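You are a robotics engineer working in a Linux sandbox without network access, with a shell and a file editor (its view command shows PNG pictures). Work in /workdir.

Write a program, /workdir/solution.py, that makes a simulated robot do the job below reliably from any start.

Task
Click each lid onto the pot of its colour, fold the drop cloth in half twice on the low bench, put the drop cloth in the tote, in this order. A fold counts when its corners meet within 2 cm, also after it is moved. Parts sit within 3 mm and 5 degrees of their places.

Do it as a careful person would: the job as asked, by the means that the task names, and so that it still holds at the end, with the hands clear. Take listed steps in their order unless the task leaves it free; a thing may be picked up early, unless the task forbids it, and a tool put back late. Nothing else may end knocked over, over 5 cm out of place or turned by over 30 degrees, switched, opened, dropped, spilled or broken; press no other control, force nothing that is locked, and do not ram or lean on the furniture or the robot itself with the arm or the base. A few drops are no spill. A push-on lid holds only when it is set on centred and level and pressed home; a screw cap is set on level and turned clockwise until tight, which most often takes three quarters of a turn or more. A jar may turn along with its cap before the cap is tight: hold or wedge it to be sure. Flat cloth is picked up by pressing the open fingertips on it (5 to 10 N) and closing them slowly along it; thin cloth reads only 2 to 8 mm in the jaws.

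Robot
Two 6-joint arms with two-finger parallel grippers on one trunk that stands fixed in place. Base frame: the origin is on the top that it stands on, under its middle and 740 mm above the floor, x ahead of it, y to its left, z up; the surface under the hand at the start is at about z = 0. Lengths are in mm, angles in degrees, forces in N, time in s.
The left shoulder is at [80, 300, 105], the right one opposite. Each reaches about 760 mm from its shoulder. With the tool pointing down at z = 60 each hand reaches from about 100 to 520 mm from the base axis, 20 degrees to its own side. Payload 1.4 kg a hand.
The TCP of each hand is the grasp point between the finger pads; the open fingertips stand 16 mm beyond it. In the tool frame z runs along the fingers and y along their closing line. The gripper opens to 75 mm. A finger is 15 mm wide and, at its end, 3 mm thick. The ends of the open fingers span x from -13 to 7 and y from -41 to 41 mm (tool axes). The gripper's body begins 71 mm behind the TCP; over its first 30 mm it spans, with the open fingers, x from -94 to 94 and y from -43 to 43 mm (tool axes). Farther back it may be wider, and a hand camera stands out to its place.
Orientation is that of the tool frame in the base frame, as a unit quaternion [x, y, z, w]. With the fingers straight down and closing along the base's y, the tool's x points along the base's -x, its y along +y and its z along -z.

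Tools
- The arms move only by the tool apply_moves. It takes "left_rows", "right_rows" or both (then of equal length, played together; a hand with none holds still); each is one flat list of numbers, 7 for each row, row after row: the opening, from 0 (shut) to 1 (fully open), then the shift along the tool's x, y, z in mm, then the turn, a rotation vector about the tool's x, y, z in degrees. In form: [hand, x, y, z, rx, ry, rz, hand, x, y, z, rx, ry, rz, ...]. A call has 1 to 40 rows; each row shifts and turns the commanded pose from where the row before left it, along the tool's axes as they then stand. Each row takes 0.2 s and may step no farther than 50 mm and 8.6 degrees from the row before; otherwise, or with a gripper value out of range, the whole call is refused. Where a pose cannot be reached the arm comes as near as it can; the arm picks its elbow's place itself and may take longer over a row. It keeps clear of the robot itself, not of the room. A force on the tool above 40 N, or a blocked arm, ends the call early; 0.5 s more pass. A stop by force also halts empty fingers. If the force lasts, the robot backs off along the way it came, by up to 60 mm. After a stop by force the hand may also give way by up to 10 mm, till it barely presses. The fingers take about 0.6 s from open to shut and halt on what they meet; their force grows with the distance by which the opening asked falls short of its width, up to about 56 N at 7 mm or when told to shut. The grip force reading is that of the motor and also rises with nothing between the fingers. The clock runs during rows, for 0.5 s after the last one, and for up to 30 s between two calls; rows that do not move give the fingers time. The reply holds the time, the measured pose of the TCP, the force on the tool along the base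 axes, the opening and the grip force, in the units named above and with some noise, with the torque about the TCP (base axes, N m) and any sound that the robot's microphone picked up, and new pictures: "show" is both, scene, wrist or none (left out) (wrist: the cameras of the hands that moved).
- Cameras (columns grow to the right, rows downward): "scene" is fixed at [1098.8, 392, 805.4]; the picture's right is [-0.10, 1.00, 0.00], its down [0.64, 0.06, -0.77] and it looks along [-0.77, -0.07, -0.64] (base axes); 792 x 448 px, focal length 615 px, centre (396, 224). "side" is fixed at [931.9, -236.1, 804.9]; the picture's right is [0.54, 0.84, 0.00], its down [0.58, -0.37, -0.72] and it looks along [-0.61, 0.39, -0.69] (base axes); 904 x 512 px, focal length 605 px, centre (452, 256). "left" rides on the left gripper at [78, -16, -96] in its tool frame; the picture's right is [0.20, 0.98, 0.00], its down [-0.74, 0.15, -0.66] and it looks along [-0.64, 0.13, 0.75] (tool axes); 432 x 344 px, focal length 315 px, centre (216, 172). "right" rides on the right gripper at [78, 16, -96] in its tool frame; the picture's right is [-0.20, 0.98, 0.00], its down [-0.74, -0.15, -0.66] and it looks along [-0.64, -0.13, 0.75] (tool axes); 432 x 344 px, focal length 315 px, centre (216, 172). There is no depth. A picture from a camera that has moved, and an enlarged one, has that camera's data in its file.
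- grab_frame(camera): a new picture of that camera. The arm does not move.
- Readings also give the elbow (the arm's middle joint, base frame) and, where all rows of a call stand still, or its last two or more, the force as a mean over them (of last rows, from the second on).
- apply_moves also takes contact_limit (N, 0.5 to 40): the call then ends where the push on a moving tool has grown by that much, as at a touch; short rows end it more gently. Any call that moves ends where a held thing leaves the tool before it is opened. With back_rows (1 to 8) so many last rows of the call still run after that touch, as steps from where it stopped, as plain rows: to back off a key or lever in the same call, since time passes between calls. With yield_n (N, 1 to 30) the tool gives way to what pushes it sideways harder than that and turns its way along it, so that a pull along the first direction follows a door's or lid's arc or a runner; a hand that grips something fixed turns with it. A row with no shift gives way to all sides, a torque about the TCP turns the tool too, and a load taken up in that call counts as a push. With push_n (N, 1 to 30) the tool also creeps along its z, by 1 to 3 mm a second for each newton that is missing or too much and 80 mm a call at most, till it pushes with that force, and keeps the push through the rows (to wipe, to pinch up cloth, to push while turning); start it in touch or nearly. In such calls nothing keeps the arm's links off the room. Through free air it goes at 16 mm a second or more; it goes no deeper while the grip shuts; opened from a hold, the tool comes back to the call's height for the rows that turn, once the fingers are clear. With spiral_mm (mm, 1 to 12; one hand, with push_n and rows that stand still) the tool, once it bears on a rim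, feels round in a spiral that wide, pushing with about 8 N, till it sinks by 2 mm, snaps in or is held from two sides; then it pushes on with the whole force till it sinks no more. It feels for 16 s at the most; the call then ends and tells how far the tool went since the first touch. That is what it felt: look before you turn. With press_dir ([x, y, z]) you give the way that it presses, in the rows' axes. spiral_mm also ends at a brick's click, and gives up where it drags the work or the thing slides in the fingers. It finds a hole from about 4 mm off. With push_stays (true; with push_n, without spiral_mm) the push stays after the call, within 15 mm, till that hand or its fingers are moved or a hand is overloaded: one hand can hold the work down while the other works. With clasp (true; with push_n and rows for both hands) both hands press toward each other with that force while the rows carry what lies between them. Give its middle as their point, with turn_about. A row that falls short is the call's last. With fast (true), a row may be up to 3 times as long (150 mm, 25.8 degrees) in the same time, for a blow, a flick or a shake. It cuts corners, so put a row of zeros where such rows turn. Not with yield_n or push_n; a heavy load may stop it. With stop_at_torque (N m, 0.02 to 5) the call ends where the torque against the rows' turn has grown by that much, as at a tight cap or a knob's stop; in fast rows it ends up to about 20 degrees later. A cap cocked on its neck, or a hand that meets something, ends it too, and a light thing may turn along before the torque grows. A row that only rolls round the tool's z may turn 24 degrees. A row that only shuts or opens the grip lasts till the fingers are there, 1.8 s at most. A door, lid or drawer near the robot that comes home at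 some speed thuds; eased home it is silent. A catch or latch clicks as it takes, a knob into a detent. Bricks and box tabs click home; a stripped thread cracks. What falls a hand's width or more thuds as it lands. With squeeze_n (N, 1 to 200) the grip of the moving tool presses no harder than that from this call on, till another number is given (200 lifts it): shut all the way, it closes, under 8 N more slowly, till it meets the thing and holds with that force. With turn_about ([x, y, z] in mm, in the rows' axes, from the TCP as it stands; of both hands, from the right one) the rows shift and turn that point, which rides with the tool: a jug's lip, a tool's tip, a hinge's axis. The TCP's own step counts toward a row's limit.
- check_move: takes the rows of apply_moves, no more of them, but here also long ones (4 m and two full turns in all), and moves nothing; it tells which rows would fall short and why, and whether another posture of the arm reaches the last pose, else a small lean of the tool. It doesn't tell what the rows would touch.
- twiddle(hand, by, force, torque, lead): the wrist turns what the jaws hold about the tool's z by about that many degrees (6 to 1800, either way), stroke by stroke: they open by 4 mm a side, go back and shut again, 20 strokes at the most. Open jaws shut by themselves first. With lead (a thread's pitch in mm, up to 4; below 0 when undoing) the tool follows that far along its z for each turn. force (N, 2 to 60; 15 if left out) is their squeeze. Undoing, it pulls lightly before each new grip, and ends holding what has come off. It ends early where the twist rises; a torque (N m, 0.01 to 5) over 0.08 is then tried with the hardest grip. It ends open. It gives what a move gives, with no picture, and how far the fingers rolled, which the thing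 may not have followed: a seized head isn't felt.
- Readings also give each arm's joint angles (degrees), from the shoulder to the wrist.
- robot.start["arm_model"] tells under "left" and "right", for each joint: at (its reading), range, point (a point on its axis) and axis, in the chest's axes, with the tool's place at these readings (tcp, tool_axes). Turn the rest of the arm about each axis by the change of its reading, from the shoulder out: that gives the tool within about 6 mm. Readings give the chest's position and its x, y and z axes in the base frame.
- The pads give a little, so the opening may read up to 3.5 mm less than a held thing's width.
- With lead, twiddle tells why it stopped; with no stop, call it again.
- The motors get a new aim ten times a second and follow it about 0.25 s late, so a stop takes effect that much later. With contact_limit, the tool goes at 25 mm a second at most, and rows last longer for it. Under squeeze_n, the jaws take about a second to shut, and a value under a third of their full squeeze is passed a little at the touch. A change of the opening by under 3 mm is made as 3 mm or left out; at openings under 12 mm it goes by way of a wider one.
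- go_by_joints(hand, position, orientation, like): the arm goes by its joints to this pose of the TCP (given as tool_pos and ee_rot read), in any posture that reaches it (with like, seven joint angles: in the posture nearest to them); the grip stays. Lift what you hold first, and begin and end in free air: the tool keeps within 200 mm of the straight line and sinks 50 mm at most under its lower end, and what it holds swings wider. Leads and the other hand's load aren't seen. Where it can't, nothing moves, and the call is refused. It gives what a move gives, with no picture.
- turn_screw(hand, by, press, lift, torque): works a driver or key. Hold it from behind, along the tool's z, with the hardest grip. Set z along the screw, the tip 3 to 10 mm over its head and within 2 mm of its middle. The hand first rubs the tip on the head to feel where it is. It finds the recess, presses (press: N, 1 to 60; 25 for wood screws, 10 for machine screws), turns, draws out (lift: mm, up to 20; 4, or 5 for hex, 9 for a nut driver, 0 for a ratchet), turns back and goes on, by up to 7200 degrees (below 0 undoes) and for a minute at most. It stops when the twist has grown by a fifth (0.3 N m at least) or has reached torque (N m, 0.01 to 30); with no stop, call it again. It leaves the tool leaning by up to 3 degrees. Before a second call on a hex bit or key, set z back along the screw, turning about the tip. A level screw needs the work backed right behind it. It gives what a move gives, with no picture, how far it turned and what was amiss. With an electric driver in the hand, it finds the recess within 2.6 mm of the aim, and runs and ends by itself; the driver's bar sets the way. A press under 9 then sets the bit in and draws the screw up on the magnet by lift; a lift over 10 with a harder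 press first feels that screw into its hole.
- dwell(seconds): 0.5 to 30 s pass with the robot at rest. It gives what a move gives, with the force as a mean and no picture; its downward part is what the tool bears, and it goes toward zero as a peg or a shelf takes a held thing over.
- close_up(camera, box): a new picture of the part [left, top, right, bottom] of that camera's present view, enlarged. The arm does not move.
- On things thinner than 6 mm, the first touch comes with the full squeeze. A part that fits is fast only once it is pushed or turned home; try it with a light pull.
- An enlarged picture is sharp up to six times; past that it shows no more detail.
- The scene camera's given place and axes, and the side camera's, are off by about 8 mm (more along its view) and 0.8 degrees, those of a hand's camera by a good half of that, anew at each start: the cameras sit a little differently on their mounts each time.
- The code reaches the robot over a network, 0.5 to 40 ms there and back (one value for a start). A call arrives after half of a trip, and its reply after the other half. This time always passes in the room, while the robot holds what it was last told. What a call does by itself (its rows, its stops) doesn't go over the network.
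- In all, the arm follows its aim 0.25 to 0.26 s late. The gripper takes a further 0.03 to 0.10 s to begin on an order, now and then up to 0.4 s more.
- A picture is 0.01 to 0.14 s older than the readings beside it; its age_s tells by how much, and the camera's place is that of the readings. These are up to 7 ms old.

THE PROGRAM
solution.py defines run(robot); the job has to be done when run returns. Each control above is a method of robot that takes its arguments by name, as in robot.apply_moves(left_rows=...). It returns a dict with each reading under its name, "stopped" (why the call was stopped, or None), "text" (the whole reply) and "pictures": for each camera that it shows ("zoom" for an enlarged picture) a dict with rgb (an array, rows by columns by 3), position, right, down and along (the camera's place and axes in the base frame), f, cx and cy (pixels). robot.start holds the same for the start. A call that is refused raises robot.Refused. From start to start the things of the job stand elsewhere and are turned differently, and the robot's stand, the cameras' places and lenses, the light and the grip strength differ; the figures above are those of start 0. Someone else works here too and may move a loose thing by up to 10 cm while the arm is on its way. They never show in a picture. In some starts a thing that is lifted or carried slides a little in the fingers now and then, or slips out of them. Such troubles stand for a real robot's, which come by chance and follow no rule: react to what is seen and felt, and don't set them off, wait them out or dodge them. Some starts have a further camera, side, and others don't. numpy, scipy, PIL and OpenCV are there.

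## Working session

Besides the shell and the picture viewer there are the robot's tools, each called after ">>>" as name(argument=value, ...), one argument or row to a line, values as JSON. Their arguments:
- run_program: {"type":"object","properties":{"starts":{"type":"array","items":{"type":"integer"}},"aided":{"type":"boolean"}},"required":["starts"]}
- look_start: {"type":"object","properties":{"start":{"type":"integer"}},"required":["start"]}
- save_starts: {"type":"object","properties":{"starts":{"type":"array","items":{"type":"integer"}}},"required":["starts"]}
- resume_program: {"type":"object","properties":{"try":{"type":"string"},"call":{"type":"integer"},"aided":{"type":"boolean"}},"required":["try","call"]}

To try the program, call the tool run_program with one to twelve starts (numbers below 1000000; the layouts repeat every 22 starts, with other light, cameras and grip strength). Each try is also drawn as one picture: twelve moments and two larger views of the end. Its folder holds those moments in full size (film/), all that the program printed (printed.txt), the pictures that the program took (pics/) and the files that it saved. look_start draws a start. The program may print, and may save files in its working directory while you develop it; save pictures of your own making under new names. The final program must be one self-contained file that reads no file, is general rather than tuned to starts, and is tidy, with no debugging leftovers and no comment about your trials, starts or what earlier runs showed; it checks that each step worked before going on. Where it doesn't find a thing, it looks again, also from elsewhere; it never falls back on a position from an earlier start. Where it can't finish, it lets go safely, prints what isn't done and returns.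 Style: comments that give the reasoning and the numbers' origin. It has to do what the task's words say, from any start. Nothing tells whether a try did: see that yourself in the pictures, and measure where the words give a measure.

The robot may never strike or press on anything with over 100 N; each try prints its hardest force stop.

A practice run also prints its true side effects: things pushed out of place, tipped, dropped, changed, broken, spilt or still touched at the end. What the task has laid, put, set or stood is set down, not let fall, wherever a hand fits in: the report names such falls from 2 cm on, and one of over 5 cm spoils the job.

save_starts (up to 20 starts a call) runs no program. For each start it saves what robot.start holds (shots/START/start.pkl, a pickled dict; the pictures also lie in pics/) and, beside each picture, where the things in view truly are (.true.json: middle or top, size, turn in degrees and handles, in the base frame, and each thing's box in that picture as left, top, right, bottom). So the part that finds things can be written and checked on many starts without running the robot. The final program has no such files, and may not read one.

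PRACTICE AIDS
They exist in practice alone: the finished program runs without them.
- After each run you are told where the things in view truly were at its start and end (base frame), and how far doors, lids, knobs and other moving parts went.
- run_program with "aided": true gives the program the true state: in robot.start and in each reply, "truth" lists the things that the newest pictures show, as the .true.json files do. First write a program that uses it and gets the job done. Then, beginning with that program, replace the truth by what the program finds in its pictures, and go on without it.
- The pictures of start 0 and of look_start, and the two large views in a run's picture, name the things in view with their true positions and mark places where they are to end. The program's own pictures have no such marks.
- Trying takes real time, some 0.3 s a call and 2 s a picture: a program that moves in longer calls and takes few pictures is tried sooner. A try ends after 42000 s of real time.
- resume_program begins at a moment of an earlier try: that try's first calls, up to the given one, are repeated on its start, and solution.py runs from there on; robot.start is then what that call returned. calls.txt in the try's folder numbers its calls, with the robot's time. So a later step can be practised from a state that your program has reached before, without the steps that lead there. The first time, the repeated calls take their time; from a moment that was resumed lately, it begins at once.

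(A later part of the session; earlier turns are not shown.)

```bash
cd /workdir; cat src/f_hands.py | cut -c1-170; cat src/z_run.py
```

```text
# ----------------------------------------------------------------------------
# Handling cloth: where the fingertips go matters, the hand's attitude less
# ----------------------------------------------------------------------------

PRESS = 7.0  # N with which the fingertips bear on cloth to pinch it


def posture(arm, tip, wish, seed, rounds=4):
    """Joint angles near the seed that bring the fingertips there, with the tool's axes as
    near to the wish as the joints' ranges let them be."""
    q = seed.copy()
    low, high = arm.ends(9 * DEG)
    high[2] = 45 * DEG  # bent further, the elbow brings the hand too near the arm's foot
    for _ in range(rounds):
        points, axes, tool = arm.chain(q)
        at = points[6] + tool @ TIP
        excess = np.clip(q, low, high) - q
        # Weights in mm per radian: attitude, joint ends, size of the step.
        slopes = np.vstack([np.cross(axes, at - points[:6]).T, 8 * axes.T,
                            np.diag(40.0 * (excess != 0)), 6 * np.eye(6)])
        misfit = np.r_[tip - at, 8 * to_rotvec(wish @ tool.T), 40 * excess, np.zeros(6)]
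        step = np.linalg.lstsq(slopes, misfit, rcond=None)[0]
        q += step / max(1, np.abs(step).max() / (4 * DEG))
    return q


def through(stops, count):
    """So many points on each leg of the way through these stops."""
    return np.vstack([np.linspace(a, b, count + 1)[1:] for a, b in zip(stops, stops[1:])])


def blend(start, end, shares):
    """Tool axes so far on the way from start to end."""
    return start @ from_rotvec(to_rotvec(start.swapaxes(-1, -2) @ end) * np.clip(shares, 0, 1)[:, None])


def yaw_of(tool):
    """The yaw of tool_axes."""
    return heading(tool[..., 1]) - np.pi / 2


class Layer:
    """Cloth that lies anywhere on the bench up to this height."""

    def __init__(self, height):
        self.height = height

    def distance(self, points):
        return points[..., 2] - self.height


class Drape:
    """Cloth that hangs from a hand."""

    def __init__(self, tip):
        self.tip = tip

    def distance(self, points):
        return post_distance(points, self.tip, 45, self.tip[2] - 20)


class Hands(LidFitter):
    stowed = False  # whether the cloth lies in the tote

    @property
    def floor(self):
        """The way up from the bench to what the cloth lies on."""
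        return Tote.FLOOR * self.stowed * UP

    # -- planning -------------------------------------------------------------

    def from_front(self, points):
        """How far these places lie from the bench's front edge, 230 mm beyond the board's middle."""
        return self.board_pose[0][0] + 230 - points[..., 0]

    def from_tote(self, points):
        return box_distance(points, self.tote.place, heading(self.tote.axes[:, 0]), np.r_[Tote.HALF, 999])

    def room(self, points, overhang=0.0):
        """How far these places lie from all that stands on the bench, and from its front edge."""
        if self.stowed:
            return -self.from_tote(points) - Tote.WALL
        # What stands on the board keeps 15 mm from its edge.
        above, points = points[..., 2] > 25, at_height(points, 0)
        gaps = [self.from_board(points) + 15 * above,
                self.from_tote(points), self.from_front(points) + overhang, points[..., 0] + 60,
                norm(points) - 60]
        gaps += [box_distance(points, at_height(arm.base, 0), 0, [45, 105, 999])
                 for arm in self.arms]
        gaps += [norm(points - at_height(lid.place, 0)) - Lid.RADIUS for lid in self.lids.values()]
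        return np.min(gaps, 0)

    def room_for_fingers(self, places, tools, opening):
        return np.minimum(*(self.room(places + side * (opening / 2 + 4) * tools[..., 1])
                            for side in (-1, 1)))

    @staticmethod
    def bulge(arm, tools, way, opening):
        """How far the hand stands out beyond its fingertips in this direction."""
        spheres = arm.hand_bulk(opening)
        return ((unit(way)[..., None, :] @ tools)[..., 0, :] @ (spheres[:, :3] - TIP).T
                + spheres[:, 3]).max(-1)

    def strain_aloft(self, arm, tips):
        """The cost of holding the fingertips at these places (N, 3) in the air."""
        leans = np.arange(0, 121, 12)
        tools = tool_axes(heading(tips - arm.base)[:, None] + 0 * leans, leans * DEG)
        q = arm.for_tip(tips[:, None], tools)
        cost = shortfall(arm.room_in_joints(q) / DEG, 20, 8) / 2 + leans / 60
        q = q[np.arange(len(q)), cost.argmin(1)]
        return (cost.min(1) + shortfall(self.clearance(arm, q, 0), 45, 15) / 10
                + shortfall(norm((tips - arm.base)[:, :2]), 270, 205) / 20
                + np.where(tips[:, 2] < 95, shortfall(self.from_tote(tips), 60, 25) / 8, 0))

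    def strain_at_bench(self, arm, places, yaws, spread=30, both_ways=False, opening=50,
                        fence=None, alone=False):
        """For each place the cost and the tool axes of the easiest way to touch it, facing
        within so many degrees of its yaw (or, both ways, of the opposite one). A fence is the
        way from there to where the other hand will be."""
        places, yaws = np.atleast_2d(places), np.atleast_1d(yaws)
        single = len(places) == 1
        off, back, lean = grid(np.arange(-spread, spread + 1, 5 if single else 15),
                               np.arange(1 + both_ways), np.arange(-20, 46, 5 if single else 10))
        tools = tool_axes(yaws[:, None] + (off + 180 * back) * DEG, lean * DEG + 0 * yaws[:, None])
        q = np.array([arm.for_tip(places[:, None] + up * UP, tools) for up in (0, 45)])
        cost = shortfall(arm.room_in_joints(q).min(0) / DEG, 14, 4)
        cost += np.abs(lean - 8) / 8 + np.abs(off) / 5 + 4 * back
        cost += shortfall(self.room_for_fingers(places[:, None], tools, opening), 25, 10) / 3
        if fence is not None:
            fence = np.atleast_2d(fence)[:, None]
            cost += shortfall(norm(fence) / 2 - self.bulge(arm, tools, fence, opening), 32, 20) / 2
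        rows, best = np.arange(len(places))[:, None], np.argsort(cost)[:, :150 if single else 5]
        q, cost = q[:, rows, best], cost[rows, best]
        cost += shortfall(self.clearance(arm, q[0], opening, touch=30), 25, 4) / 3
        if single and not alone:
            cost += shortfall(self.gap_between(arm, q).min(0), 35, 8) / 3
        return cost.min(1), tools[rows[:, 0], best[rows[:, 0], cost.argmin(1)]]

    def plan_touch(self, arm, place, yaw, **options):
        cost, tools = self.strain_at_bench(arm, place, yaw, **options)
        if np.isinf(cost[0]):
            raise Trouble(f"the cloth lies out of the {arm.name} hand's reach")
        return tools[0]

    # -- moving ---------------------------------------------------------------

    def tip_path(self, arm, tips, wish):
        """A joint path along these fingertip places. The attitude goes over to a new wish,
        and as the hand rises to fingers that point outward, which reach highest."""
        # The wrist cannot hold the hand up right in front of its own foot.
        out = (tips - arm.base) * [1, 1, 0]
        tips = tips + unit(out) * np.maximum(np.minimum(215, 120 + tips[:, 2] / 2) - norm(out), 0)[:, None]
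        lows = pose_line((UP, arm.wish), (UP, wish), len(tips) + 1)[1][1:]
        # Rolled so, the jaws lie flat in the plane of the hanging cloth.
        roll = -70 * DEG * np.sin(arm.hold.yaw) if arm.hold else 0.0
        highs = tool_axes(heading(tips - arm.base), 70 * DEG + 0 * tips[:, 2]) @ turn(2, roll)
        axes = blend(lows, highs, (tips[:, 2] - 130) / 380)
        path = [arm.q]
        for tip, wanted in zip(tips, blend(arm.pose[1], axes, np.arange(1, len(tips) + 1) / 20)):
            path.append(posture(arm, tip, wanted, path[-1]))
        place, tool = arm.forward(np.array(path[1:]))
        if norm(place + tool @ TIP - tips).max() > 40:
            raise Trouble(f"the {arm.name} arm cannot reach")

    def paths_for(self, ways, wishes):
        return {arm: self.tip_path(arm, through([arm.tip, *stops], max(4, 48 // len(stops))),
                                   (wishes or {}).get(arm, arm.wish)) for arm, stops in ways.items()}

    def carry(self, ways, wishes=None, speed=150.0, rest=0, ease=(2, 3)):
        """Moves these arms' fingertips together through their stops."""
        for _ in range(2):
            paths = self.paths_for(ways, wishes)
            note('carry', {a.name: ways[a][-1] for a in ways}, 'gap', [int(self.gap_between(a, paths[a], paths.get(self.other(a))).min()) for a in paths][0], 'clear', [in
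            for arm, wish in (wishes or {}).items():
                arm.wish = wish
            if self.follow(paths, speed, rest, ease):
                return
            # Where cloth gives in the jaws, the robot takes it for lost.
            if "left the tool" not in self.stop or any(arm.opening < 0.4 for arm in ways):
                break
        raise Trouble(f"the cloth was not carried through: {self.stop}")

    def look_at(self, arm, target, yaw, cloth, distance=270, plumb=False):
        """A steep picture of a place from about that far, facing about this way; None if the camera
        cannot get there. For a plumb one the hand may also swing sideways."""
        off, lean, swing, far = grid(np.arange(-90, 91, 15), np.arange(-25, 46, 10),
                                     np.arange(-45, 46, 15) if plumb else [0], np.arange(220, 461, 40))
        tools, mount = tool_axes(yaw + off * DEG, lean * DEG, swing * DEG), self.mounts[arm]
        sight = tools @ (mount.ray(mount.size * [0.5, 0.28]) @ mount.tool)
        q = arm.inverse(target - far[:, None] * sight - tools @ mount.mount[0], tools)
        cost = np.abs(off) / 12 + np.abs(swing) / 25 + np.abs(far - distance) / 30
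        cost += (30 if plumb else 12) * (1 + sight[:, 2])
        cost += shortfall(arm.room_in_joints(q) / DEG, 12, 4)
        # Pots and tote, 62 mm high, should not stand in the line of sight.
        cost += shortfall(self.room(target + 62 * sight / sight[:, 2:]), 45, -np.inf) / 6

        def go():
            free = np.flatnonzero(self.is_free(arm, q, 20))
            for k in free[np.argsort(cost[free])][:8]:
                path = self.route(arm, q[k])
                if path is not None and self.follow({arm: path}, 260):
                    return self.hand_shot(arm)
            return None

        return self.among(cloth, go)

    def press_on(self, arm, place, tool):
        """From just above: presses the fingertips on the cloth. False if one stands on a thing."""
        self.straight(arm, place + 7 * UP - tool @ TIP, tool, speed=50, rest=1)
        self.settle(arm, place + 6 * UP, 3, 3)
        self.dip(arm, arm.tip[2] - place[2])
        self.bear(arm, -PRESS * UP)
        arm.wish = tool
        note('pressed', arm.tip - place, self.reply[arm.name + '_force'], 'level', np.arcsin(arm.pose[1][2, 1]) / DEG)
        # The joints' friction adds up to 7 N to what the press reads.
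        if self.reply[arm.name + "_force"][2] > PRESS + 11:
            self.bear(arm, 0 * UP, 2)
            return False
        return True

    def sweep_finger(self, arm, sweep):
        """Narrows the jaws while the hand moves along, so that one fingertip stays where it is
        and the other goes about this way. The jaws follow only steps of over 3 mm."""
        place, tool = arm.pose
        line = at_height(tool[:, 1], 0) * np.sign(tool[:, 1] @ sweep)
        steps = norm(sweep) * np.r_[np.linspace(0, 1, int(norm(sweep) / 3.4) + 1)[1:], 1, 1]
        aims = self.aims_for(arm, arm.inverse(place + np.outer(steps, line) / 2, tool))
        self.send({arm: aims}, {arm: (arm.opening - steps) / JAW})

    def shut_on_cloth(self, arm, sweep):
        """Gives the width at which the jaws have halted."""
        if sweep.any():
            self.sweep_finger(arm, sweep)
        # Under squeeze_n the jaws shut slowly, and then keep squeezing as the cloth gives.
        # Rows that stand quite still would each wait for the fingers.
        stir = np.outer(np.arange(8) % 2, np.eye(6)[5]) * 0.3 * DEG
        if not self.send({arm: arm.aim + stir}, {arm: np.zeros(8)}, squeeze_n=50):
            self.bear(arm, -PRESS * UP)
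        for _ in range(2):
            if arm.squeeze < 42 and arm.opening > 0.3:
                self.send({arm: arm.aim + stir[:4]}, squeeze_n=50)
        self.bear(arm, 0 * UP, 2)
        note('shut', arm.tip, arm.opening, arm.squeeze)
        return arm.opening


# ----------------------------------------------------------------------------
# The job
# ----------------------------------------------------------------------------

def put_cloth_away(worker):
    """Gives what could not be done. After a setback the cloth is taken up as it lies."""
    for attempt in itertools.count(1):
        try:
            if not any(arm.hold for arm in worker.arms):
                worker.look_for_tote()
            return worker.stow(worker.fold_again(worker.fold_once()))
        except SETBACKS as trouble:
            note('TROUBLE', trouble, '' if isinstance(trouble, Trouble) else traceback.format_exc())
            see(worker, 'trouble')
            last = worker.time_left < ATTEMPT / 2 or attempt > 100
            with suppress(*SETBACKS):
                worker.regroup(last)
            if last:
                return [f"the cloth is not folded and stowed: {trouble}"]


def do_job(worker):
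    """Gives what could not be done."""
    for _ in range(3):
        with suppress(*SETBACKS):
            worker.survey()
            break
    else:
        return ["the whole job, since the cameras do not find the pots"]
    undone = worker.fit_lids()
    save(worker, 'lids')
    return undone + put_cloth_away(worker)


def run(robot):
    undone = do_job(Stower(robot))
    print("Not done: " + "; ".join(undone) if undone else "Done.")
```

```bash
cd /workdir; cat dev/r.sh; grep -n -i "tote" runs/121_start96/notes.txt | head -12 | cut -c1-260; sed -n 834,852p runs/121_start96/calls.txt | cut -c1-200; grep -n "^84[0-9]:\|^83[4-9]:" runs/121_start96/notes.txt | cut -c1-420; ls runs/121_start96 runs/121_start96/pics | head -30
```

```text
awk -F: -v a=$2 -v b=$3 '$1>=a && $1<=b' /workdir/runs/$1/notes.txt | grep -vE ": (carry|anchor|  ## L2)" | sed 's/\.  */ /g; s/  */ /g; s/, /,/g; s/Corner//g; s/angle 90 straight//' | cut -c1-${4:-150}
1:8: tote 0.62 [482.2 184.   -0.1]
2:51: tote 1.00 [491.1 192.    0.1]
834 1542.6 s apply_moves
835 1543.9 s apply_moves
836 1547.2 s apply_moves
837 1548.0 s apply_moves
838 1549.5 s apply_moves
839 1551.6 s apply_moves
840 1552.3 s apply_moves
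841 1554.5 s apply_moves
842 1556.7 s apply_moves
843 1557.4 s go_by_joints
844 1558.3 s apply_moves
845 1559.0 s apply_moves
846 1561.7 s apply_moves
847 1563.0 s apply_moves
848 1564.4 s apply_moves
849 1565.1 s go_by_joints
850 1566.3 s apply_moves
851 1568.8 s apply_moves
852 1571.1 s apply_moves
690:837: stack 0.02 Corner([561.7   4. ] in -124 angle 90 straight 0.00 hems [0. 1.]) expected [526.9  25.8   1. ]
691:840: stack 0.12 Corner([493.9 -45.5] in -130 angle 90 straight 0.00 hems [-0.4  1.2]) expected [526.9  25.8   1. ]
692:842:    ! 1556.70 stopped in row 7 (left hand): the force on the tool passed its limit at 40 N (the readings are from after the stop); the commanded pose is now the measured one ['stopped in row 7 (left hand): the force on the tool passed its limit at 40 N (the readings are from after the stop); the commanded pose is now the mea']
693:845: stack 0.09 Corner([565.8  -2.6] in -105 angle 90 straight 0.00 hems [0.4 1.2]) expected [526.9  25.8   1. ]
694:845: pinch left Corner([526.9  25.8] in -124 angle 90 straight 0.00 hems [0. 0.]) yaw -48.87 lean 30.00
695:848:    ! 1564.40 stopped in row 5 (left hand): the force on the tool passed its limit at 65 N (the readings are from after the stop); the commanded pose is now the measured one ['stopped in row 5 (left hand): the force on the tool passed its limit at 65 N (the readings are from after the stop); the commanded pose is now the mea']
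runs/121_start96:
calls.txt
film
film.png
kept.pkl
lids.pkl
nipped.pkl
notes.txt
once.pkl
pics
printed.txt
replies.pkl
short.pkl
solution.py

runs/121_start96/pics:
000_left.json
000_left.png
000_right.json
000_right.png
000_scene.json
000_scene.png
000_side.json
000_side.png
004_scene.json
004_scene.png
005_side.json
005_side.png
006_zoom.json
006_zoom.png
```

```bash
cd /workdir; cat src/h_spread.py | cut -c1-170 | head -330
```

```text
# ----------------------------------------------------------------------------
# Spreading the crumpled cloth: getting the two corners of a short edge in hand
# ----------------------------------------------------------------------------

LENGTH, WIDTH = 500.0, 350.0  # the cloth's sides
LAYER = 2.7  # what a layer of it adds to a loose stack
LONG, SHORT = LENGTH - 20, WIDTH - 20  # what is left of them between two pinches
DIAGONAL = np.hypot(LONG, SHORT)
# A hanging corner tucks itself under unless it is dragged from its first touch: the hands go
# 1.6 times as far ahead as they sink. These are the ends of their way: ahead of where the corner
# comes to lie, and up from where it just touches the bench.
FLAP_WAY = ((-100, 32), (125, -108))
GENTLY = (3, 6)  # easing out over a whole swing of the cloth leaves it hanging still
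ALOFT = 540.0  # held this high, a long edge hangs clear of the pots
# How a hand may face where only the hold matters.
ANY_SCOOP, ANY_NIP = {"spread": 45, "both_ways": True}, {"spread": 25, "both_ways": True}


@dataclass
class Pinch:
    """A way to pinch a corner. The middle of the open fingertips comes down at inset along its
    bisector; let go, the corner comes to lie at held from them. Before the jaws shut, the outer
    fingertip alone may sweep inward. The fingertips' true tilt and place are a little off, so
    each try adds to tilt and inset."""

    inset: float
    opening: float
    held: float
    layers: int = 1
    yaw: float = 0.0
    tilt: float = 0.0
    shift: object = 0.0
    sweep: float = 0.0
    tries: tuple = ((0, 0), (2, 4), (-1, -2), (2, 8))

    def place(self, corner):
        return corner.place + self.inset * along(corner.inward) + self.shift

    def tilted(self, tool, corner):
        return from_rotvec(np.cross(along(corner.inward), UP) * self.tilt) @ tool

    def altered(self, tilt, deeper):
        return replace(self, tilt=self.tilt + tilt * DEG, inset=self.inset + deeper, held=self.held + deeper / 2)


# The fingertips stand on the bench to both sides of an end. That gets all that lies there, but
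# can crush a corner for good.
SCOOP = Pinch(20, 57, 20)


def nip(layers, side, shift=0.0):
    """One fingertip stands on the cloth, 32 mm in and higher by its thickness; the other bears on
    the bench beyond the corner. Such a corner drops flat again. On two layers the inner one has
    to stand still, or it would draw just the top one into the jaws."""
    return Pinch(11.5, 41, (19, 32)[layers - 1], layers, side * 90 * DEG, 2 * layers * DEG,
                 shift, 28 * (layers - 1))


def skim(side, shift):
    """A nip of a stack from above, down to the corner that lies so far from its apex. The outer
    fingertip floats, 1.5 mm lower at each try, till it meets that corner. The inner one pins the stack."""
    return Pinch(6.5, 33, 22, 1, side * 90 * DEG, -1.5 * DEG, shift + 2 * UP, 22,
                 ((0, 0), (2.5, 1), (5, 3), (7.5, 5), (10, 2)))


def hitch(side):
    """A nip of the corner where both folds meet. Its four layers read as three."""
    return Pinch(14, 41, 28, 3, side * 90 * DEG, 6 * DEG, sweep=28, tries=((0, 0), (0, 4), (-2, -2), (2, 8)))


class Hold:
    """How a hand has pinched a corner, relative to the corner's bisector. A pinch cannot turn
    over, so only one of the corner's edges can run to the other hand without a twist. The hold
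    is fit if that one is known to be the short edge."""

    def __init__(self, arm, corner, pinch, time):
        self.neat, self.fit, self.time = corner.flat, False, time
        self.inset = np.array([pinch.held, (arm.tip - pinch.place(corner)) @ along(corner.inward + np.pi / 2), 0])
        self.yaw = wrap(yaw_of(arm.pose[1]) - corner.inward)
        self.thickness, self.setbacks = arm.opening, 0


class Frames:
    """Places on the bench with a way ahead; across runs from the far arm's side to the near
    arm's. Indexing picks some of them."""

    def __init__(self, origin, yaw, side):
        self.origin, self.yaw, self.side = origin, yaw, side

    def __getitem__(self, index):
        return Frames(self.origin[index], self.yaw[index], self.side)

    def __call__(self, ahead, across=0.0, up=0.0):
        ahead, across, up = (np.asarray(length)[..., None] for length in (ahead, across, up))
        return (self.origin + ahead * along(self.yaw)
                + across * self.side * along(self.yaw + np.pi / 2) + up * UP)

    def measure(self, place):
        """How far ahead and across a place lies."""
        return ((place - self.origin) @ turn(2, self.yaw))[:2] * [1, self.side]


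def cheapest(frames, rough, finer, finest):
    """The frame with the least sum of three costs. Each thins out the field for the next,
    dearer one; the last takes it a thousand at a time."""
    total = rough(frames)
    frames, total = frames[np.isfinite(total)], total[np.isfinite(total)]
    total = total + finer(frames)
    order, least, best = np.argsort(total), np.inf, None
    for first in range(0, len(order), 1000):
        part = order[first:first + 1000]
        if total[part[0]] + 4 >= least:
            break
        costs = total[part] + finest(frames[part])
        if costs.min() < least:
            least, best = costs.min(), frames[part[costs.argmin()]]
    if not best:
        raise Trouble("the arms find no room for the cloth")
    note('frame', best.origin, best.yaw / DEG, 'cost', least)
    return best


def outermost(places, way):
    """The tip of a patch of cloth in this direction, taken as a corner."""
    tip = places[(places @ way).argmax()]
    near = places[norm(places - tip) < 35]
    return Corner(tip, heading(unit(near.mean(0) - tip) - 0.4 * way))


class Spreader(Hands):
    # The cloth is worked on between board and tote. The arm next to that place is called the
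    # near one; the far one only just gets there.
    @cached_property
    def middle(self):
        return at_height((self.board + self.tote.place) / 2, 0)

    @cached_property
    def near(self):
        return min(self.arms, key=lambda arm: norm(arm.base - self.middle))

    @property
    def far(self):
        return self.other(self.near)

    @property
    def stower(self):
        return min(self.arms, key=lambda arm: norm(arm.base - self.tote.place))

    def look_for_tote(self):
        """Looks where the tote was seen, or else over the whole bench."""
        for anew in (not self.tote, True):
            around = densest(self.fixed_shots(), ("blue",), 90) if anew else self.tote.place
            self.among([Layer(100)], lambda: self.park(square_round(around, 150, 100, 30)))
            if self.find_tote(around):
                return
        raise Trouble("the tote is not in sight")

    def frames(self, yaws, step=20.0):
        x, y, yaw = grid(np.arange(130, 620, step), self.middle[1] + np.arange(-400, 401, step),
                         yaws * DEG)
        return Frames(np.c_[x, y, 0 * x], yaw, self.near.side)

    def chart(self, shot, centre, half=150, step=1.25, z=1.0):
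        keep(self, shot)
        return Chart(shot, at_height(centre, 0), half, self.room, step, z + self.floor[2], self.stowed)

    def drapes(self, height):
        return [Layer(height)] + [Drape(arm.tip) for arm in self.arms if arm.hold]

    # -- taking hold and letting go -------------------------------------------

    def with_room(self, pinch, corner):
        """The pinch, set farther in if a fingertip has no room beside the corner."""
        deeper, tool = np.arange(0, 34, 3), tool_axes(corner.inward + pinch.yaw)
        places = pinch.place(corner) + np.outer(deeper, along(corner.inward))
        return pinch.altered(0, deeper[(self.room_for_fingers(places, tool, pinch.opening) > 14).argmax()])

    def approach(self, arm, corner, pinch, **options):
        """Brings the open fingers over a corner. Gives their attitude and the close view."""
        if self.time_left < 0:
            raise Trouble("the time is up")
        place = self.with_room(pinch, corner).place(corner)
        tool = self.plan_touch(arm, place, corner.inward + pinch.yaw, opening=pinch.opening, **options)
        self.set_jaws({arm: pinch.opening}, 2)
        hover = place + 42 * tool[:, 2] / tool[2, 2]  # back along the fingers, the corner stays in view
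        self.among(self.drapes(35), lambda: self.travel(arm, arm.for_tip(hover, tool)))
        return tool, self.chart(self.hand_shot(arm), corner.place, 80, 0.75,
                                corner.height if pinch.layers == 1 else 4)

    def close_on(self, arm, corner, pinch, tool):
        note('pinch', arm.name, corner, 'yaw', yaw_of(tool) / DEG, 'lean', np.arccos(-tool[2, 2]) / DEG)
        pinch = self.with_room(pinch, corner)
        place, tool = pinch.place(corner) + self.floor, pinch.tilted(tool, corner)
        # Empty jaws read 0, a single layer about 1.5 mm.
        if (self.room_for_fingers(place, tool, arm.opening) > 8 and self.press_on(arm, place, tool)
                and self.shut_on_cloth(arm, pinch.sweep * along(corner.inward)) >= 0.6 * pinch.layers):
            arm.hold = Hold(arm, corner, pinch, self.reply["clock"])
            see(self, 'shut', arm, corner)
        else:
            self.let_go([arm])
        return arm.hold is not None

    def take_end(self, arm, end):
        """Pinches an end of the cloth, whatever its shape; after a miss, farther in."""
        if end.flat and self.try_corner(arm, end):
            return
        for deeper in (0, 25):
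            tool, chart = self.approach(arm, end, SCOOP, **ANY_SCOOP)
            seen = self.find_end(chart, end.place, end.inward, 30)
            if seen and (seen.flat or not end.flat):
                end = seen
            if deeper:
                end = Corner(end.place + deeper * along(end.inward), end.inward)
            if self.close_on(arm, end, SCOOP, tool):
                return
        raise Trouble("the fingers missed the cloth")

    def try_corner(self, arm, corner):
        """Nips a corner if it looks right from close by too. Gives it, or None."""
        pinch = nip(1, self.near.side * (1 if arm is self.near else -1))
        for tilt, deeper in pinch.tries[:3]:
            try:
                tool, chart = self.approach(arm, corner, pinch, **ANY_NIP)
            except Trouble:
                return None
            corners = chart.corners(corner.place, 30, corner.inward, 32 * DEG)
            note('close', corners)
            close = next((c for c in corners if c.flat or c.square and corner.flat), None)
            close = close or corner.flat and chart.stack(corner, 25)
            if not close:
                return None
            corner = close
            if self.close_on(arm, corner, pinch.altered(tilt, deeper / 2), tool):
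                arm.hold.neat = True
                return corner
        return None

    def take_corner(self, arm, places, wanted=None):
        """Looks at these places in turn, and pinches the first flat corner that is wanted, or
        else another."""
        def candidates():
            others = []
            for place in places:
                self.set_jaws({arm: JAW})
                shot = self.look_at(arm, place, heading(place - arm.base), self.drapes(70), 300)
                corners = self.chart(shot, place, 180).corners(place, 160, 0, np.pi) if shot else []
                note('corners', arm.name, place, corners)
                for corner in corners:
                    if corner.likely and (not wanted or wanted(corner)):
                        yield corner
                    elif corner.likely:
                        others.append(corner)
            yield from sorted(others, key=lambda corner: not corner.flat)

        tried = []
        for corner in candidates():
            if all(norm(corner.place - old.place) > 25 or corner.flat > old.flat for old in tried):
                tried.append(corner)
                taken = self.try_corner(arm, corner)
                if taken:
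                    return taken
        return None

    def let_go(self, arms, height=110):
        self.set_jaws({arm: 45 for arm in arms})
        for arm in arms:
            arm.hold, arm.dropped = None, arm.tip
        self.carry({arm: [arm.tip + 15 * UP, at_height(arm.tip, max(arm.tip[2] + 20, height))]
                    for arm in arms}, speed=120)

    def put_down(self, arm):
        """Lowers what this hand holds onto free bench, and lets go."""
        other = self.other(arm)
        if not other.hold:
            self.among(self.drapes(100), lambda: self.park(at_height(arm.tip, 0)[None], [other]))
        places = self.frames(np.zeros(1)).origin
        cost = (norm(places - at_height(arm.tip, 0)) / 40
                + shortfall(self.room(places), 60 + arm.tip[2] / 4, 20) / 8)
        for up in (50, min(arm.tip[2], 450)):
            cost += self.strain_aloft(arm, places + up * UP)
        if other.hold:
            cost += shortfall(norm((places - other.tip)[:, :2]), 280, 0) / 10
        for _ in range(3):
            place = places[cost.argmin()]
            cost += 20 * (norm(places - place) < 80)
            if arm.opening < 0.4 or arm.tip[2] < 70 and self.room(arm.tip) > 0:
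                break
            with suppress(Trouble):
                high = max(arm.tip[2], 110)
                self.carry({arm: [at_height(arm.tip, high), at_height(place, high), place + 50 * UP]})
        with suppress(Trouble):
            self.let_go([arm])

    def by_age(self):
        """The arms, first the one with no hold or the older one."""
        return sorted(self.arms, key=lambda arm: arm.hold.time if arm.hold else -1)

    def regroup(self, last):
        """After a setback the newer hold is kept for the next attempt, but not for many."""
        for arm in self.arms:
            if arm.opening < 0.4:
                arm.hold = None
        for arm in (arm for arm in self.by_age() if arm.hold):
            arm.hold.setbacks += 1
            if last or self.other(arm).hold or arm.hold.setbacks > 1 + arm.hold.neat:
                self.put_down(arm)

    # -- the cloth as it lies ---------------------------------------------------

    def find_cloth(self):
        """The places on the bench that the cloth covers."""
        field = square_round(self.middle, 300, 60, 0)
        self.among([Layer(100)], lambda: self.park(field[self.room(field) > 0]))
        shots = self.fixed_shots(box_corners(self.middle + 30 * UP, [300, 400, 30]))
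        places = cloth_places([self.chart(shot, self.middle, 440, 3) for shot in shots])
        centre = places.mean(0) if len(places) > 200 else self.middle
        radial = heading(centre - self.near.base)
        self.set_jaws({self.near: JAW})
        shots += [self.look_at(self.near, centre, radial + off * DEG, [Layer(100)], 460)
                  for off in (-60, 60)]
        return cloth_places([self.chart(shot, centre, 340, 2.5) for shot in shots if shot])

    def ends_for(self, arm, places):
        """The ends of this patch of cloth that the hand can take, the best first, with their
        costs. A thin end that sticks out is likely a single layer close to a corner."""
        centre, options = places.mean(0), []
        for way in RING[::2]:
            end = outermost(places, way)
```

```bash
cd /workdir; cat src/h_spread.py | cut -c1-170 | tail -n +331
```

```text
            place = end.place + 20 * along(end.inward)
            # Behind the heap an end may be only its top; the end last held has led nowhere.
            cost = ((norm(places - end.place) < 70).sum() / 40 - norm(end.place - centre) / 20
                    + 3 * way @ unit(centre - arm.base) + shortfall(self.room(place), 40, 15)
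                    + shortfall(norm(end.place - arm.dropped), 130, 0) / 3
                    + self.strain_at_bench(arm, place, end.inward, opening=60, **ANY_SCOOP)[0][0] / 4)
            options.append((cost, end))
        ends = []
        for cost, end in sorted(options, key=lambda option: option[0]):
            if cost < np.inf and all(norm(end.place - other.place) > 110 for _, other in ends):
                ends.append((cost, end))
        return ends

    def take_any_end(self):
        """A hand takes a flat corner, or else some end; the near hand if it can."""
        places = self.find_cloth()
        if len(places) < 400:
            return self.take_out()
        for arm in sorted(self.arms, key=lambda arm: norm(arm.base - places.mean(0)) - 60 * (arm is self.near)):
            ends = [end for _, end in self.ends_for(arm, places)]
            if ends:
                self.among([Layer(100)], lambda: self.park(places[::200], [self.other(arm)]))
            if self.take_corner(arm, [end.place for end in ends[:4]]):
                return
            for end in ends[:3]:
                with suppress(Trouble):
                    return self.take_end(arm, self.look_for_end(arm, end, 40) or end)
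        self.take_out()

    def take_out(self):
        """Lifts the cloth out of the tote, by the middle of what shows there."""
        arm, middle = self.stower, at_height(self.tote.place, 0)
        yaw, pinch = heading(middle - arm.base), Pinch(0, 60, 0, shift=LAYER * UP)
        self.stowed = True
        try:
            self.set_jaws({arm: JAW})
            shot = self.look_at(arm, middle, yaw, self.drapes(70), 380) or self.hand_shot(arm)
            chart = self.chart(shot, middle, 190, 3)
            depth = cv2.distanceTransform((chart.cloth > 0.5).astype(np.uint8), cv2.DIST_L2, 3)
            if depth.max() * chart.step < 15:
                raise Trouble("no end of the cloth is to be had")
            spot = Corner(chart.places.reshape(-1, 3)[depth.argmax()], yaw)
            if not self.close_on(arm, spot, pinch, self.approach(arm, spot, pinch, **ANY_SCOOP)[0]):
                raise Trouble("the fingers missed the cloth")
        finally:
            self.stowed = False
        self.hoist(arm)

    def hoist(self, arm):
        """Straight up and then a little toward the arm, the cloth does not draw the tote along."""
        self.stowed = False
        nearer = arm.tip - 40 * unit(at_height(arm.tip - arm.base, 0))
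        self.carry({arm: [at_height(arm.tip, 300), at_height(nearer, 500)]})

    def find_end(self, chart, near, inward, reach):
        """The cloth's end that points against this heading: a flat corner, or just its tip."""
        places = cloth_places([chart])
        places = places[norm(places - near) < reach + 35]
        if len(places) * chart.step ** 2 < 300:
            return None
        tip = outermost(places, -along(inward))
        flat = [c for c in chart.corners(tip.place, 100, inward, 96 * DEG) if c.flat]
        return min(flat, key=lambda corner: norm(corner.place - tip.place), default=tip)

    def look_for_end(self, arm, expected, reach):
        """Follows the cloth's end with the camera, till it is in the middle of the view."""
        self.set_jaws({arm: JAW})
        end, place = None, expected.place
        for _ in range(3):
            shot = self.look_at(arm, place, expected.inward, self.drapes(60), 300)
            end = shot and self.find_end(self.chart(shot, place, 190), place, expected.inward, reach)
            if not end or norm(end.place - place) < 50 or norm(end.place - expected.place) > 150:
                break
            place = end.place
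        return end

    # -- the tail: the lowest point of hanging cloth is at or near a corner -----

    def plan_tail(self, holder, taker, length):
        def lying(f):
            return sum(shortfall(self.room(f(ahead)), 80, least) for ahead, least
                       in ((-60, 10), (0, 45), (150, -20))) / 10

        def holding(f):
            return (self.strain_aloft(holder, f(-70, 0, length + 20))
                    + self.strain_aloft(holder, f(240, 0, length - 190))
                    + np.abs(wrap(f.yaw - heading(f(0) - taker.base))) / (15 * DEG)
                    + shortfall(-norm(f(0) - at_height(taker.base, 0)), -480, -580) / 10)

        def taking(f):
            return sum(self.strain_at_bench(taker, f(ahead), f.yaw)[0] for ahead in (-30, 60)) / 2

        return cheapest(self.frames(np.arange(-90, 91, 15)), lying, holding, taking)

    def take_tail(self, holder):
        """Hangs the cloth from one hand and drags its tail onto the bench for the other. Gives
        about how much cloth is between them."""
        taker = self.other(holder)
        length = DIAGONAL - 40 if holder.hold.neat else 480 if holder.opening < 3.3 else 380
        for _ in range(3):
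            frame = self.plan_tail(holder, taker, length)
            self.among(self.drapes(100), lambda: self.park(frame(0)[None], [taker]))
            self.carry({holder: [holder.tip + 50 * UP, frame(-70, 0, min(length + 100, 570))]}, speed=220)
            self.shake(np.cross(UP, unit(at_height(holder.tip - holder.base, 0))))
            self.carry({holder: [frame(-70, 0, length + 20)]}, rest=8)
            self.carry({holder: [frame(90, 0, length - 75), frame(240, 0, length - 190)]}, speed=130)
            end = self.look_for_end(taker, Corner(frame(0), frame.yaw), 150)
            # A tail that has not touched the bench shows beyond the hand, or not at all.
            ahead = (end.place - frame(0)) @ along(frame.yaw) if end else 170
            length = np.clip(length - min(ahead, 170), 280, DIAGONAL)
            note('tail', frame(0), end, 'ahead', ahead, 'length', length)
            if ahead < 110:
                with suppress(Trouble):
                    self.take_end(taker, end)
                    return length
        raise Trouble("the cloth's tail is not to be had")

    # -- two hands ------------------------------------------------------------

    def stretch(self, least):
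        """Takes the hands apart in the air till the cloth holds them back, and shakes it out.
        Gives their distance."""
        far, near = self.far, self.near
        # Between the arms, and ahead enough for both to be at ease.
        frame = Frames(np.array([380, near.side * (250 - least) / 3, ALOFT]), 0.0, near.side)
        goals = {far: frame(0), near: frame(0, least)}
        wishes = {arm: tool_axes(heading(goal - arm.base)) for arm, goal in goals.items()}
        # If the far hand has taken its corner from under the near arm, one goes aside first.
        for leader in (None, near, far):
            ways = {arm: [arm.tip + 60 * UP * (arm.tip[2] < 400)
                          + (goal - arm.tip) * ([0.6, 0.6, 0.12] if arm is leader else 0.12), goal]
                    for arm, goal in goals.items()}
            if self.gap_between(far, *self.paths_for(ways, wishes).values()).min() > 5:
                break
        self.carry(ways, wishes, speed=200, rest=1)
        self.shake(along(0.0))
        span = norm(near.tip - far.tip)
        while span < DIAGONAL:
            self.carry({near: [near.tip + frame(0, 24) - frame(0)]}, speed=90, rest=1)
            gain, span = norm(near.tip - far.tip) - span, norm(near.tip - far.tip)
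            if gain < 13:
                break
        self.carry({near: [near.tip + frame(0, -50) - frame(0)]})
        self.shake(along(0.0))
        return span

    def shake(self, way):
        """Swings the cloth to and fro near its own pace of about once a second. That throws
        off a flap that hangs over the held edge."""
        beats, aims = np.array([1, 0, -1, 0] * 3 + [0] * 4), {}
        for arm in (arm for arm in self.arms if arm.hold):
            strokes = {0: np.zeros(6)}
            for beat in (1, -1):
                q = arm.q
                for reach in np.arange(1, 6) * 22:
                    farther = posture(arm, arm.tip + beat * reach * way, arm.pose[1], q)
                    if np.abs(farther - arm.q).max() > 28 * DEG or not self.is_free(arm, farther)[0]:
                        break
                    q = farther
                strokes[beat] = q - arm.q
            aims[arm] = [arm.aim + strokes[beat] for beat in beats]
            note('shake', arm.name, [int(norm(arm.forward(arm.q + strokes[b])[0] - arm.pose[0])) for b in (1, -1)])
        self.send(aims, fast=True)
        if any(arm.opening < 0.4 for arm in aims):
            raise Trouble("the cloth has slipped out")

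    def plan_flap(self, taker, holds, inward):
        """The origin is where the corner comes to lie; inward is its bisector in the frame."""
        def lying(f):
            clear = sum(shortfall(self.room(f(*at)), wanted, least) for at, wanted, least in (
                ((-90, 0), 40, 5), ((0, 0), 90, 45), ((80, -70), 40, -10), ((80, 70), 40, -10)))
            # Where it hangs at first, the cloth has to keep off the trunk and the arms' feet.
            line, heights = np.linspace(*holds.values(), 3).T
            if heights[0] == heights[2]:
                # Of a level edge the other corner drags as well, and would catch on a rim.
                clear += sum(shortfall(self.room(f(ahead, 2 * line[1])), 30, -np.inf) for ahead in (-60, 60)) / 2
            return (clear + sum(shortfall(f(FLAP_WAY[0][0], at)[:, 0], 190, 110)
                                + shortfall(self.from_front(f(200, at)), 50, -np.inf) / 4 for at in line)) / 8

        def holding(f):
            return sum(self.strain_aloft(arm, f(ahead, across, max(up + rise, 50)))
                       for arm, (across, up) in holds.items() for ahead, rise in FLAP_WAY
                       ) + shortfall(-norm(f(0) - at_height(taker.base, 0)), -460, -580) / 12

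        def taking(f):
            return sum(self.strain_at_bench(taker, f(*at), f.yaw + f.side * inward + np.pi / 2, 15, True, 41)[0]
                       for at in ((-30, 0), (45, 40), (45, -40))) / 3

        return cheapest(self.frames(np.arange(-40, 41, 10)), lying, holding, taking)

    def way_to_rest(self, arm, frame, across):
        """Lays the hand's end of the cloth down beyond the flap, if need be on pots or tote."""
        ahead, share, up = grid(np.arange(120, 301, 20), [1, 0.85, 0.7, 0.55], [50, 105, 140])
        places = frame(ahead, share * across, up)
        cost = (self.strain_aloft(arm, places) + up / 30 + 10 * (1 - share)
                + np.abs(ahead - 110 - 0.5 * arm.tip[2]) / 25
                + shortfall(self.from_front(places), 60, -np.inf) / 8
                + np.where(up < 100, shortfall(self.room(places), 60, 30) / 8, 0))
        place = places[cost.argmin()]
        high = max(place[2], min(arm.tip[2], 105))
        stops = [at_height(place, high), place]
        return [at_height(arm.tip, high), *stops] if arm.tip[2] < high - 20 else stops

    def regrip(self, taker, holds, inward, wanted):
        """Drags a hanging corner onto the bench, where it lies flat; one hand lets go and takes
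        it. holds: how far across and up from that corner each hand is. Tells whether the corner
        that it has got is the wanted one."""
        frame = self.plan_flap(taker, holds, inward)
        (back, high), (ahead, low) = FLAP_WAY
        above = np.clip(ALOFT - max(up for _, up in holds.values()), high, high + 50)
        self.carry({arm: [frame(back, across, up + above)] for arm, (across, up) in holds.items()},
                   speed=200, rest=2, ease=GENTLY)
        self.carry({arm: [frame(back + 1, across, up + high), frame(ahead, across, max(up + low, 50))]
                    for arm, (across, up) in holds.items()}, speed=170)
        self.carry({arm: self.way_to_rest(arm, frame, across) for arm, (across, _) in holds.items()
                    if arm is taker or arm.tip[2] > 230})
        see(self, 'flaps')
        self.let_go([taker])
        way = 1 if taker is self.near else -1
        places = [frame(-25), frame(80, -70 * way), frame(0, 110 * way), frame(-90, -50 * way),
                  frame(60, 210 * way)]
        corner = self.take_corner(taker, places, lambda corner: wanted(corner, frame))
        if not corner:
            raise Trouble("no corner of the cloth lies flat")
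        note('landed', frame.measure(corner.place), wanted(corner, frame))
        return wanted(corner, frame)

    def take_flap(self, taker, span):
        """The hands hold about a diagonal. One changes to the corner that a short edge joins to
        the other's. Raising the taker lifts the other corners off the bench, and brings the far
        hand nearer."""
        keeper, way = self.other(taker), 1 if taker is self.near else -1
        angle = np.arccos(np.clip(SHORT / (span + 30), SHORT / DIAGONAL, 0.77))
        tilt, length = (8 if taker is self.near else 20) * DEG, SHORT - 25  # a round ridge
        holds = {keeper: length * np.array([-way * np.cos(angle - tilt), np.sin(angle - tilt)])}
        holds[taker] = holds[keeper] + (span - 25) * np.array([way * np.cos(tilt), np.sin(tilt)])
        self.regrip(taker, holds, way * (angle - tilt - 45 * DEG), lambda corner, _: (
            norm(corner.place - taker.dropped) > 110 and norm(corner.place - keeper.tip) < SHORT + 25))

    def take_lower_corner(self, taker, span):
        """The hands hold a short edge. A fit one changes to the corner at the end of its long
        edge. Laid down, that one shows its other face, so the new hold is fit as well."""
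        way = 1 if taker is self.far else -1
        holds = {taker: (0, LONG - 11), self.other(taker): (way * max(span - 15, 230), LONG - 11)}
        meant = self.regrip(taker, holds, way * 45 * DEG,
                            lambda corner, frame: norm(corner.place - frame(20)) < 130)
        taker.hold.fit = meant

    def leave_hanging(self, arm):
        """Lowers this hand's end of the cloth toward where it will hang from the other, and lets go."""
        keeper = self.other(arm)
        way = arm.tip - keeper.tip
        self.carry({arm: [keeper.tip + 0.7 * way - min(0.7 * norm(way), 250) * UP]})
        self.let_go([arm])

    def take_short_edge(self):
        """From the cloth as it lies or is held to its hanging untwisted by a short edge. The hands
        change corners in turn; their span tells each time what they have got."""
        if not any(arm.hold for arm in self.arms):
            self.take_any_end()
            see(self, 'end')
        flapped = False
        for _ in range(12):
            older, newer = self.by_age()
            if older.hold:
                least = np.clip(norm(older.tip - newer.tip) - 50, 250, 420)
            else:
                least = np.clip(self.take_tail(newer) - 130, 230, 450)
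                older, newer = newer, older
                see(self, 'tail %d' % least)
            span = self.stretch(least)
            short = span < SHORT + 50
            if flapped:
                newer.hold.fit = short
                older.hold.fit &= span > SHORT - 25  # else it has some cloth folded in
            see(self, 'span %d' % span)
            fit = [arm for arm in self.arms if short and arm.hold.fit]
            flapped = span > 400 and not flapped
            if len(fit) == 2:
                return
            if fit:
                self.take_lower_corner(fit[0], span)
            elif flapped:
                # The near hand regrips more surely, but a fit hold is kept through one setback.
                keeps = self.near.hold.fit and self.near.hold.setbacks < 2
                self.take_flap(self.far if keeps else self.near, span)
            else:
                self.leave_hanging(older)
        raise Trouble("the cloth does not open out")
```

```bash
cd /workdir; cat src/j_stow.py | cut -c1-170; grep -n "class Tote" -A45 src/d_survey.py | cut -c1-150; grep -n "def look_for_tote" -A40 src/*.py | cut -c1-170 | head -5
```

```text
# ----------------------------------------------------------------------------
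# Stowing: only one arm reaches into the tote. Hung from one hand the layers would fan out,
# so the hand drags the cloth over the rim, where friction keeps them together. It leads the
# cloth by the corner where both folds meet: the rim would part the layers of an open edge.
# ----------------------------------------------------------------------------

# A packet is the frame of the folded cloth's middle. Its leading corner lies at -QUARTER.
QUARTER = np.array([WIDTH / 4, HALF_LONG / 2])
HITCH = 175.0  # dragged, the cloth turns like a trailer of this length
SWING = 72 * DEG  # pulled more sideways than this, it would fold over
# The fingertips' way from the tote's middle: toward its far wall, along it, and up. It enters at
# one end and swings the cloth round toward the other, till its long side lies along the tote's.
# A lower hand would draw the tote along.
WAY_IN = np.array([(-150, -95, 105), (-60, -95, 115), (25, -85, 110)])
WAY_ROUND = np.array([(75, -48, 90), (96, 40, 70), (88, 116, 30)])
STOWED = (32, 32)  # where that leaves the cloth's middle


def trail(tip, tail, stops):
    """Where the cloth's tail is at each of the hand's next stops."""
    tails = []
    for stop in stops:
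        for tip in np.linspace(tip, stop, 10):
            tail = tip + HITCH * unit(at_height(tail - tip, 0))
        tails.append(tail)
    return np.array(tails)


class Stower(Folder):
    def packet_of(self, lower):
        frame, width = self.frame_of(lower)
        return Frames(frame(-QUARTER[0], width / 2), frame.yaw, frame.side)

    @staticmethod
    def packet_corner(packet, side):
        """The leading corner (-1) or the open ones (1)."""
        return Corner(packet(*side * QUARTER), packet.yaw + packet.side * np.pi / 4 + np.pi * (side > 0))

    def tote_frame(self, side):
        """The tote's middle, with the way ahead to its far long wall."""
        ahead = self.tote.axes[:, 1] * np.sign(self.tote.axes[:, 1] @ (self.tote.place - self.middle))
        return Frames(at_height(self.tote.place, 0), heading(ahead), side)

    # -- lining the cloth up with the tote --------------------------------------

    def find_packet(self, expected):
        """The folded cloth as the fixed cameras show it, about there."""
        self.among(self.drapes(50), lambda: self.park(square_round(expected.origin, 120, 60, 0)))
        charts = [self.chart(shot, expected.origin, 270, 2.5, 2 * LAYER)
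                  for shot in self.fixed_shots(box_corners(expected.origin, [250, 250, 5]))]
        ahead, across, turned = grid(*[np.arange(-100, 101, 5)] * 2, np.arange(-81, 82, 3) * DEG)
        packets = Frames(expected(ahead, across), expected.yaw + turned, expected.side)
        pairs = [(QUARTER * (out + at * out[::-1]) - 9 * out, QUARTER * (out + at * out[::-1]) + 9 * out)
                 for out in RING[::12, :2] for at in np.linspace(-0.8, 0.8, 7)]
        fits = outline_fits(charts, packets, pairs)
        best = fits > fits.max() - 1
        note('packet', fits.max(), best.sum(), packets.origin[best].mean(0), packets.yaw[best].mean() / DEG, 'expected', expected.origin, expected.yaw / DEG)
        if fits.max() < 9:
            return expected
        return Frames(packets.origin[best].mean(0), packets.yaw[best].mean(), expected.side)

    def shove(self, packet):
        """Slides and turns the cloth so that its leading corner points to the tote and is easy to take.
        Gives about where it lies then, or None if it is better left alone."""
        x, y, share = grid(*[np.arange(-200, 201, 25)] * 2, np.array([0, 0.5, 0.75, 1]))
        shifts = np.c_[x, y, 0 * x]
        middles, entry = packet.origin + shifts, self.tote_frame(packet.side)(*WAY_IN[1])
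        off = wrap(heading(entry - middles) - heading(packet(*-QUARTER) - packet.origin))
        corners = self.packet_corner(Frames(middles, packet.yaw + share * off, packet.side), -1)
        moved, reach = shifts.any(1) | (share > 0), norm((middles - self.near.base)[:, :2])
        cost = (self.strain_at_bench(self.stower, hitch(1).place(corners), corners.inward + np.pi / 2,
                                     15, True, 41, alone=True)[0] / 2
                + shortfall(self.room(middles, 30), norm(QUARTER) + 25, 0) / 4
                + np.abs((1 - share) * off) / (12 * DEG) + norm(shifts) / 40
                + moved * (3 + shortfall(reach, 270, 0) / 10 + shortfall(-reach, -430, -2000) / 10))
        note('room', cost[~moved], cost.min(), shifts[cost.argmin()], share[cost.argmin()], off[cost.argmin()] / DEG)
        self.set_jaws({self.near: 55})
        for k in np.argsort(cost)[:60]:
            if not moved[k]:
                break
            if self.slide(self.near, packet.origin + LAYER * UP, shifts[k], 12, cloth=self.drapes(35),
                          twist=share[k] * off[k]):
                see(self, 'shoved')
                # Unless both fingertips bear alike, the cloth lags behind their turn.
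                return Frames(middles[k], packet.yaw + 0.7 * share[k] * off[k], packet.side)
        return None

    def line_up(self, packet):
        packet = self.find_packet(packet)
        for _ in range(3):
            shoved = self.shove(packet)
            if not shoved:
                break
            packet = self.find_packet(shoved)
        return packet

    def way_to_tote(self, tip, tail, tote):
        """The hand's stops, round the cloth till that trails behind it, and on over the rim."""
        stops = [at_height(tip, 15)]
        for goal in WAY_IN:
            while tote.measure(stops[-1])[0] < goal[0] - 25 and len(stops) < 30:
                pull = heading(stops[-1] - tail)
                swing = np.clip(wrap(heading(tote(*goal) - stops[-1]) - pull), -SWING, SWING)
                tip = stops[-1] + 50 * along(pull + swing)
                tail = tip + HITCH * unit(at_height(tail - tip, 0))
                stops.append(at_height(tip, np.clip(150 - self.from_tote(tip), 28, goal[2])))
        return np.array(stops)

    def leading_side(self, corner, tote):
        """The side from which to nip this corner, so that the way winds the wrist up less."""
        tail = corner.place + HITCH * along(corner.inward)
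        stops = self.way_to_tote(corner.place, tail, tote)
        rolls = heading(trail(corner.place, tail, stops) - stops) - heading(stops - self.stower.base)
        return min((-1, 1), key=lambda side: np.abs(wrap(rolls + side * np.pi / 2)).max())

    # -- over the rim -----------------------------------------------------------

    def drag(self, arm, stops, tail):
        """Leads the cloth through these stops. The hand turns along with the cloth, whose tail
        is at first in this place. Gives where it is then."""
        postures = [arm.q]
        for stop, tail in zip(stops, trail(arm.tip, tail, stops)):
            postures.append(self.upright(arm, stop, heading(tail - stop) + arm.hold.yaw, postures[-1]))
        note('clear', self.clearance(arm, through(postures, 12), touch=30).min())
        if not self.follow({arm: through(postures, 12)}, 90, rest=1):
            raise Trouble(f"the cloth was not carried through: {self.stop}")
        see(self, 'stow')
        return tail

    def cloth_on_rim(self):
        """How long a part of the tote's rim shows its colour to no fixed camera."""
        tote, middle = self.tote, Tote.HALF - Tote.WALL / 2
        turning = np.array([(1, 1), (-1, 1), (-1, -1), (1, -1), (1, 1)]) * middle
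        rim = tote.place + np.c_[through(turning, 25), np.full(100, Tote.HEIGHT)] @ tote.axes.T
        seen, blue = np.zeros((2, 100), bool)
        for shot in self.fixed_shots(box_corners(tote.place + 30 * UP, [220, 200, 30])):
            keep(self, shot, 'rim')
            near = rim[:, None] + np.vstack([4 * RING[::12], 9 * RING[::12], -8 * UP])
            seen |= shot.sees(rim)
            blue |= shot.sees(rim) & (shot.sample(shot.scores["blue"], near).max(1) > 0.4)
        note('rim', seen.sum(), np.flatnonzero(seen & ~blue))
        return (seen & ~blue).mean() * 4 * middle.sum()

    def stow(self, lower):
        """Puts the folded cloth in the tote, and sees that its corners still meet. Gives what is amiss."""
        self.look_for_tote()
        arm, packet = self.stower, self.line_up(self.find_packet(self.packet_of(lower)))
        corner, tote = self.packet_corner(packet, -1), self.tote_frame(packet.side)
        corner = self.take_stack(arm, corner, hitch(self.leading_side(corner, tote)), spread=20)
        see(self, 'scooped')
        tail = arm.tip + HITCH * along(corner.inward)
        stops = self.way_to_tote(arm.tip, tail, tote)
        note('way', np.array(stops).round().tolist())
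        tail = self.drag(arm, stops, tail)
        self.find_tote(self.tote.place)
        tail = self.drag(arm, self.tote_frame(packet.side)(*WAY_ROUND.T), tail)
        # Raising the hand draws the cloth's tail in.
        for up in (130, 170):
            if self.cloth_on_rim() <= 25:
                break
            self.drag(arm, [at_height(arm.tip, up), arm.tip], tail)
        self.lift_off([arm])
        self.stowed = True
        self.carry({arm: [at_height(arm.tip - 30 * unit(at_height(arm.tip - arm.base, 0)), 130)]})
        save(self, 'in', packet=packet)
        self.look_for_tote()
        see(self, 'stowed')
        tote = self.tote_frame(packet.side)
        stack = self.measure_stack(arm, self.packet_corner(Frames(tote(*STOWED), tote.yaw + np.pi, tote.side), 1), 4)
        note('tote gap', stack.gap, 'spread', spread_of(stack.rest), (stack.known @ turn(2, stack.inward))[:, :2].round().astype(int).tolist())
        meet = self.match_stack(arm, stack)[1]
        self.look_for_tote()
        see(self, 'end')
        if self.cloth_on_rim() > 25:
            self.begin_anew("the cloth hangs over the tote's rim")
            return ["the cloth hangs over the tote's rim"]
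        return [] if meet else ["the cloth's corners are not seen to meet"]
src/h_spread.py:151:    def look_for_tote(self):
src/h_spread.py-152-        """Looks where the tote was seen, or else over the whole bench."""
src/h_spread.py-153-        for anew in (not self.tote, True):
src/h_spread.py-154-            around = densest(self.fixed_shots(), ("blue",), 90) if anew else self.tote.place
src/h_spread.py-155-            self.among([Layer(100)], lambda: self.park(square_round(around, 150, 100, 30)))
```

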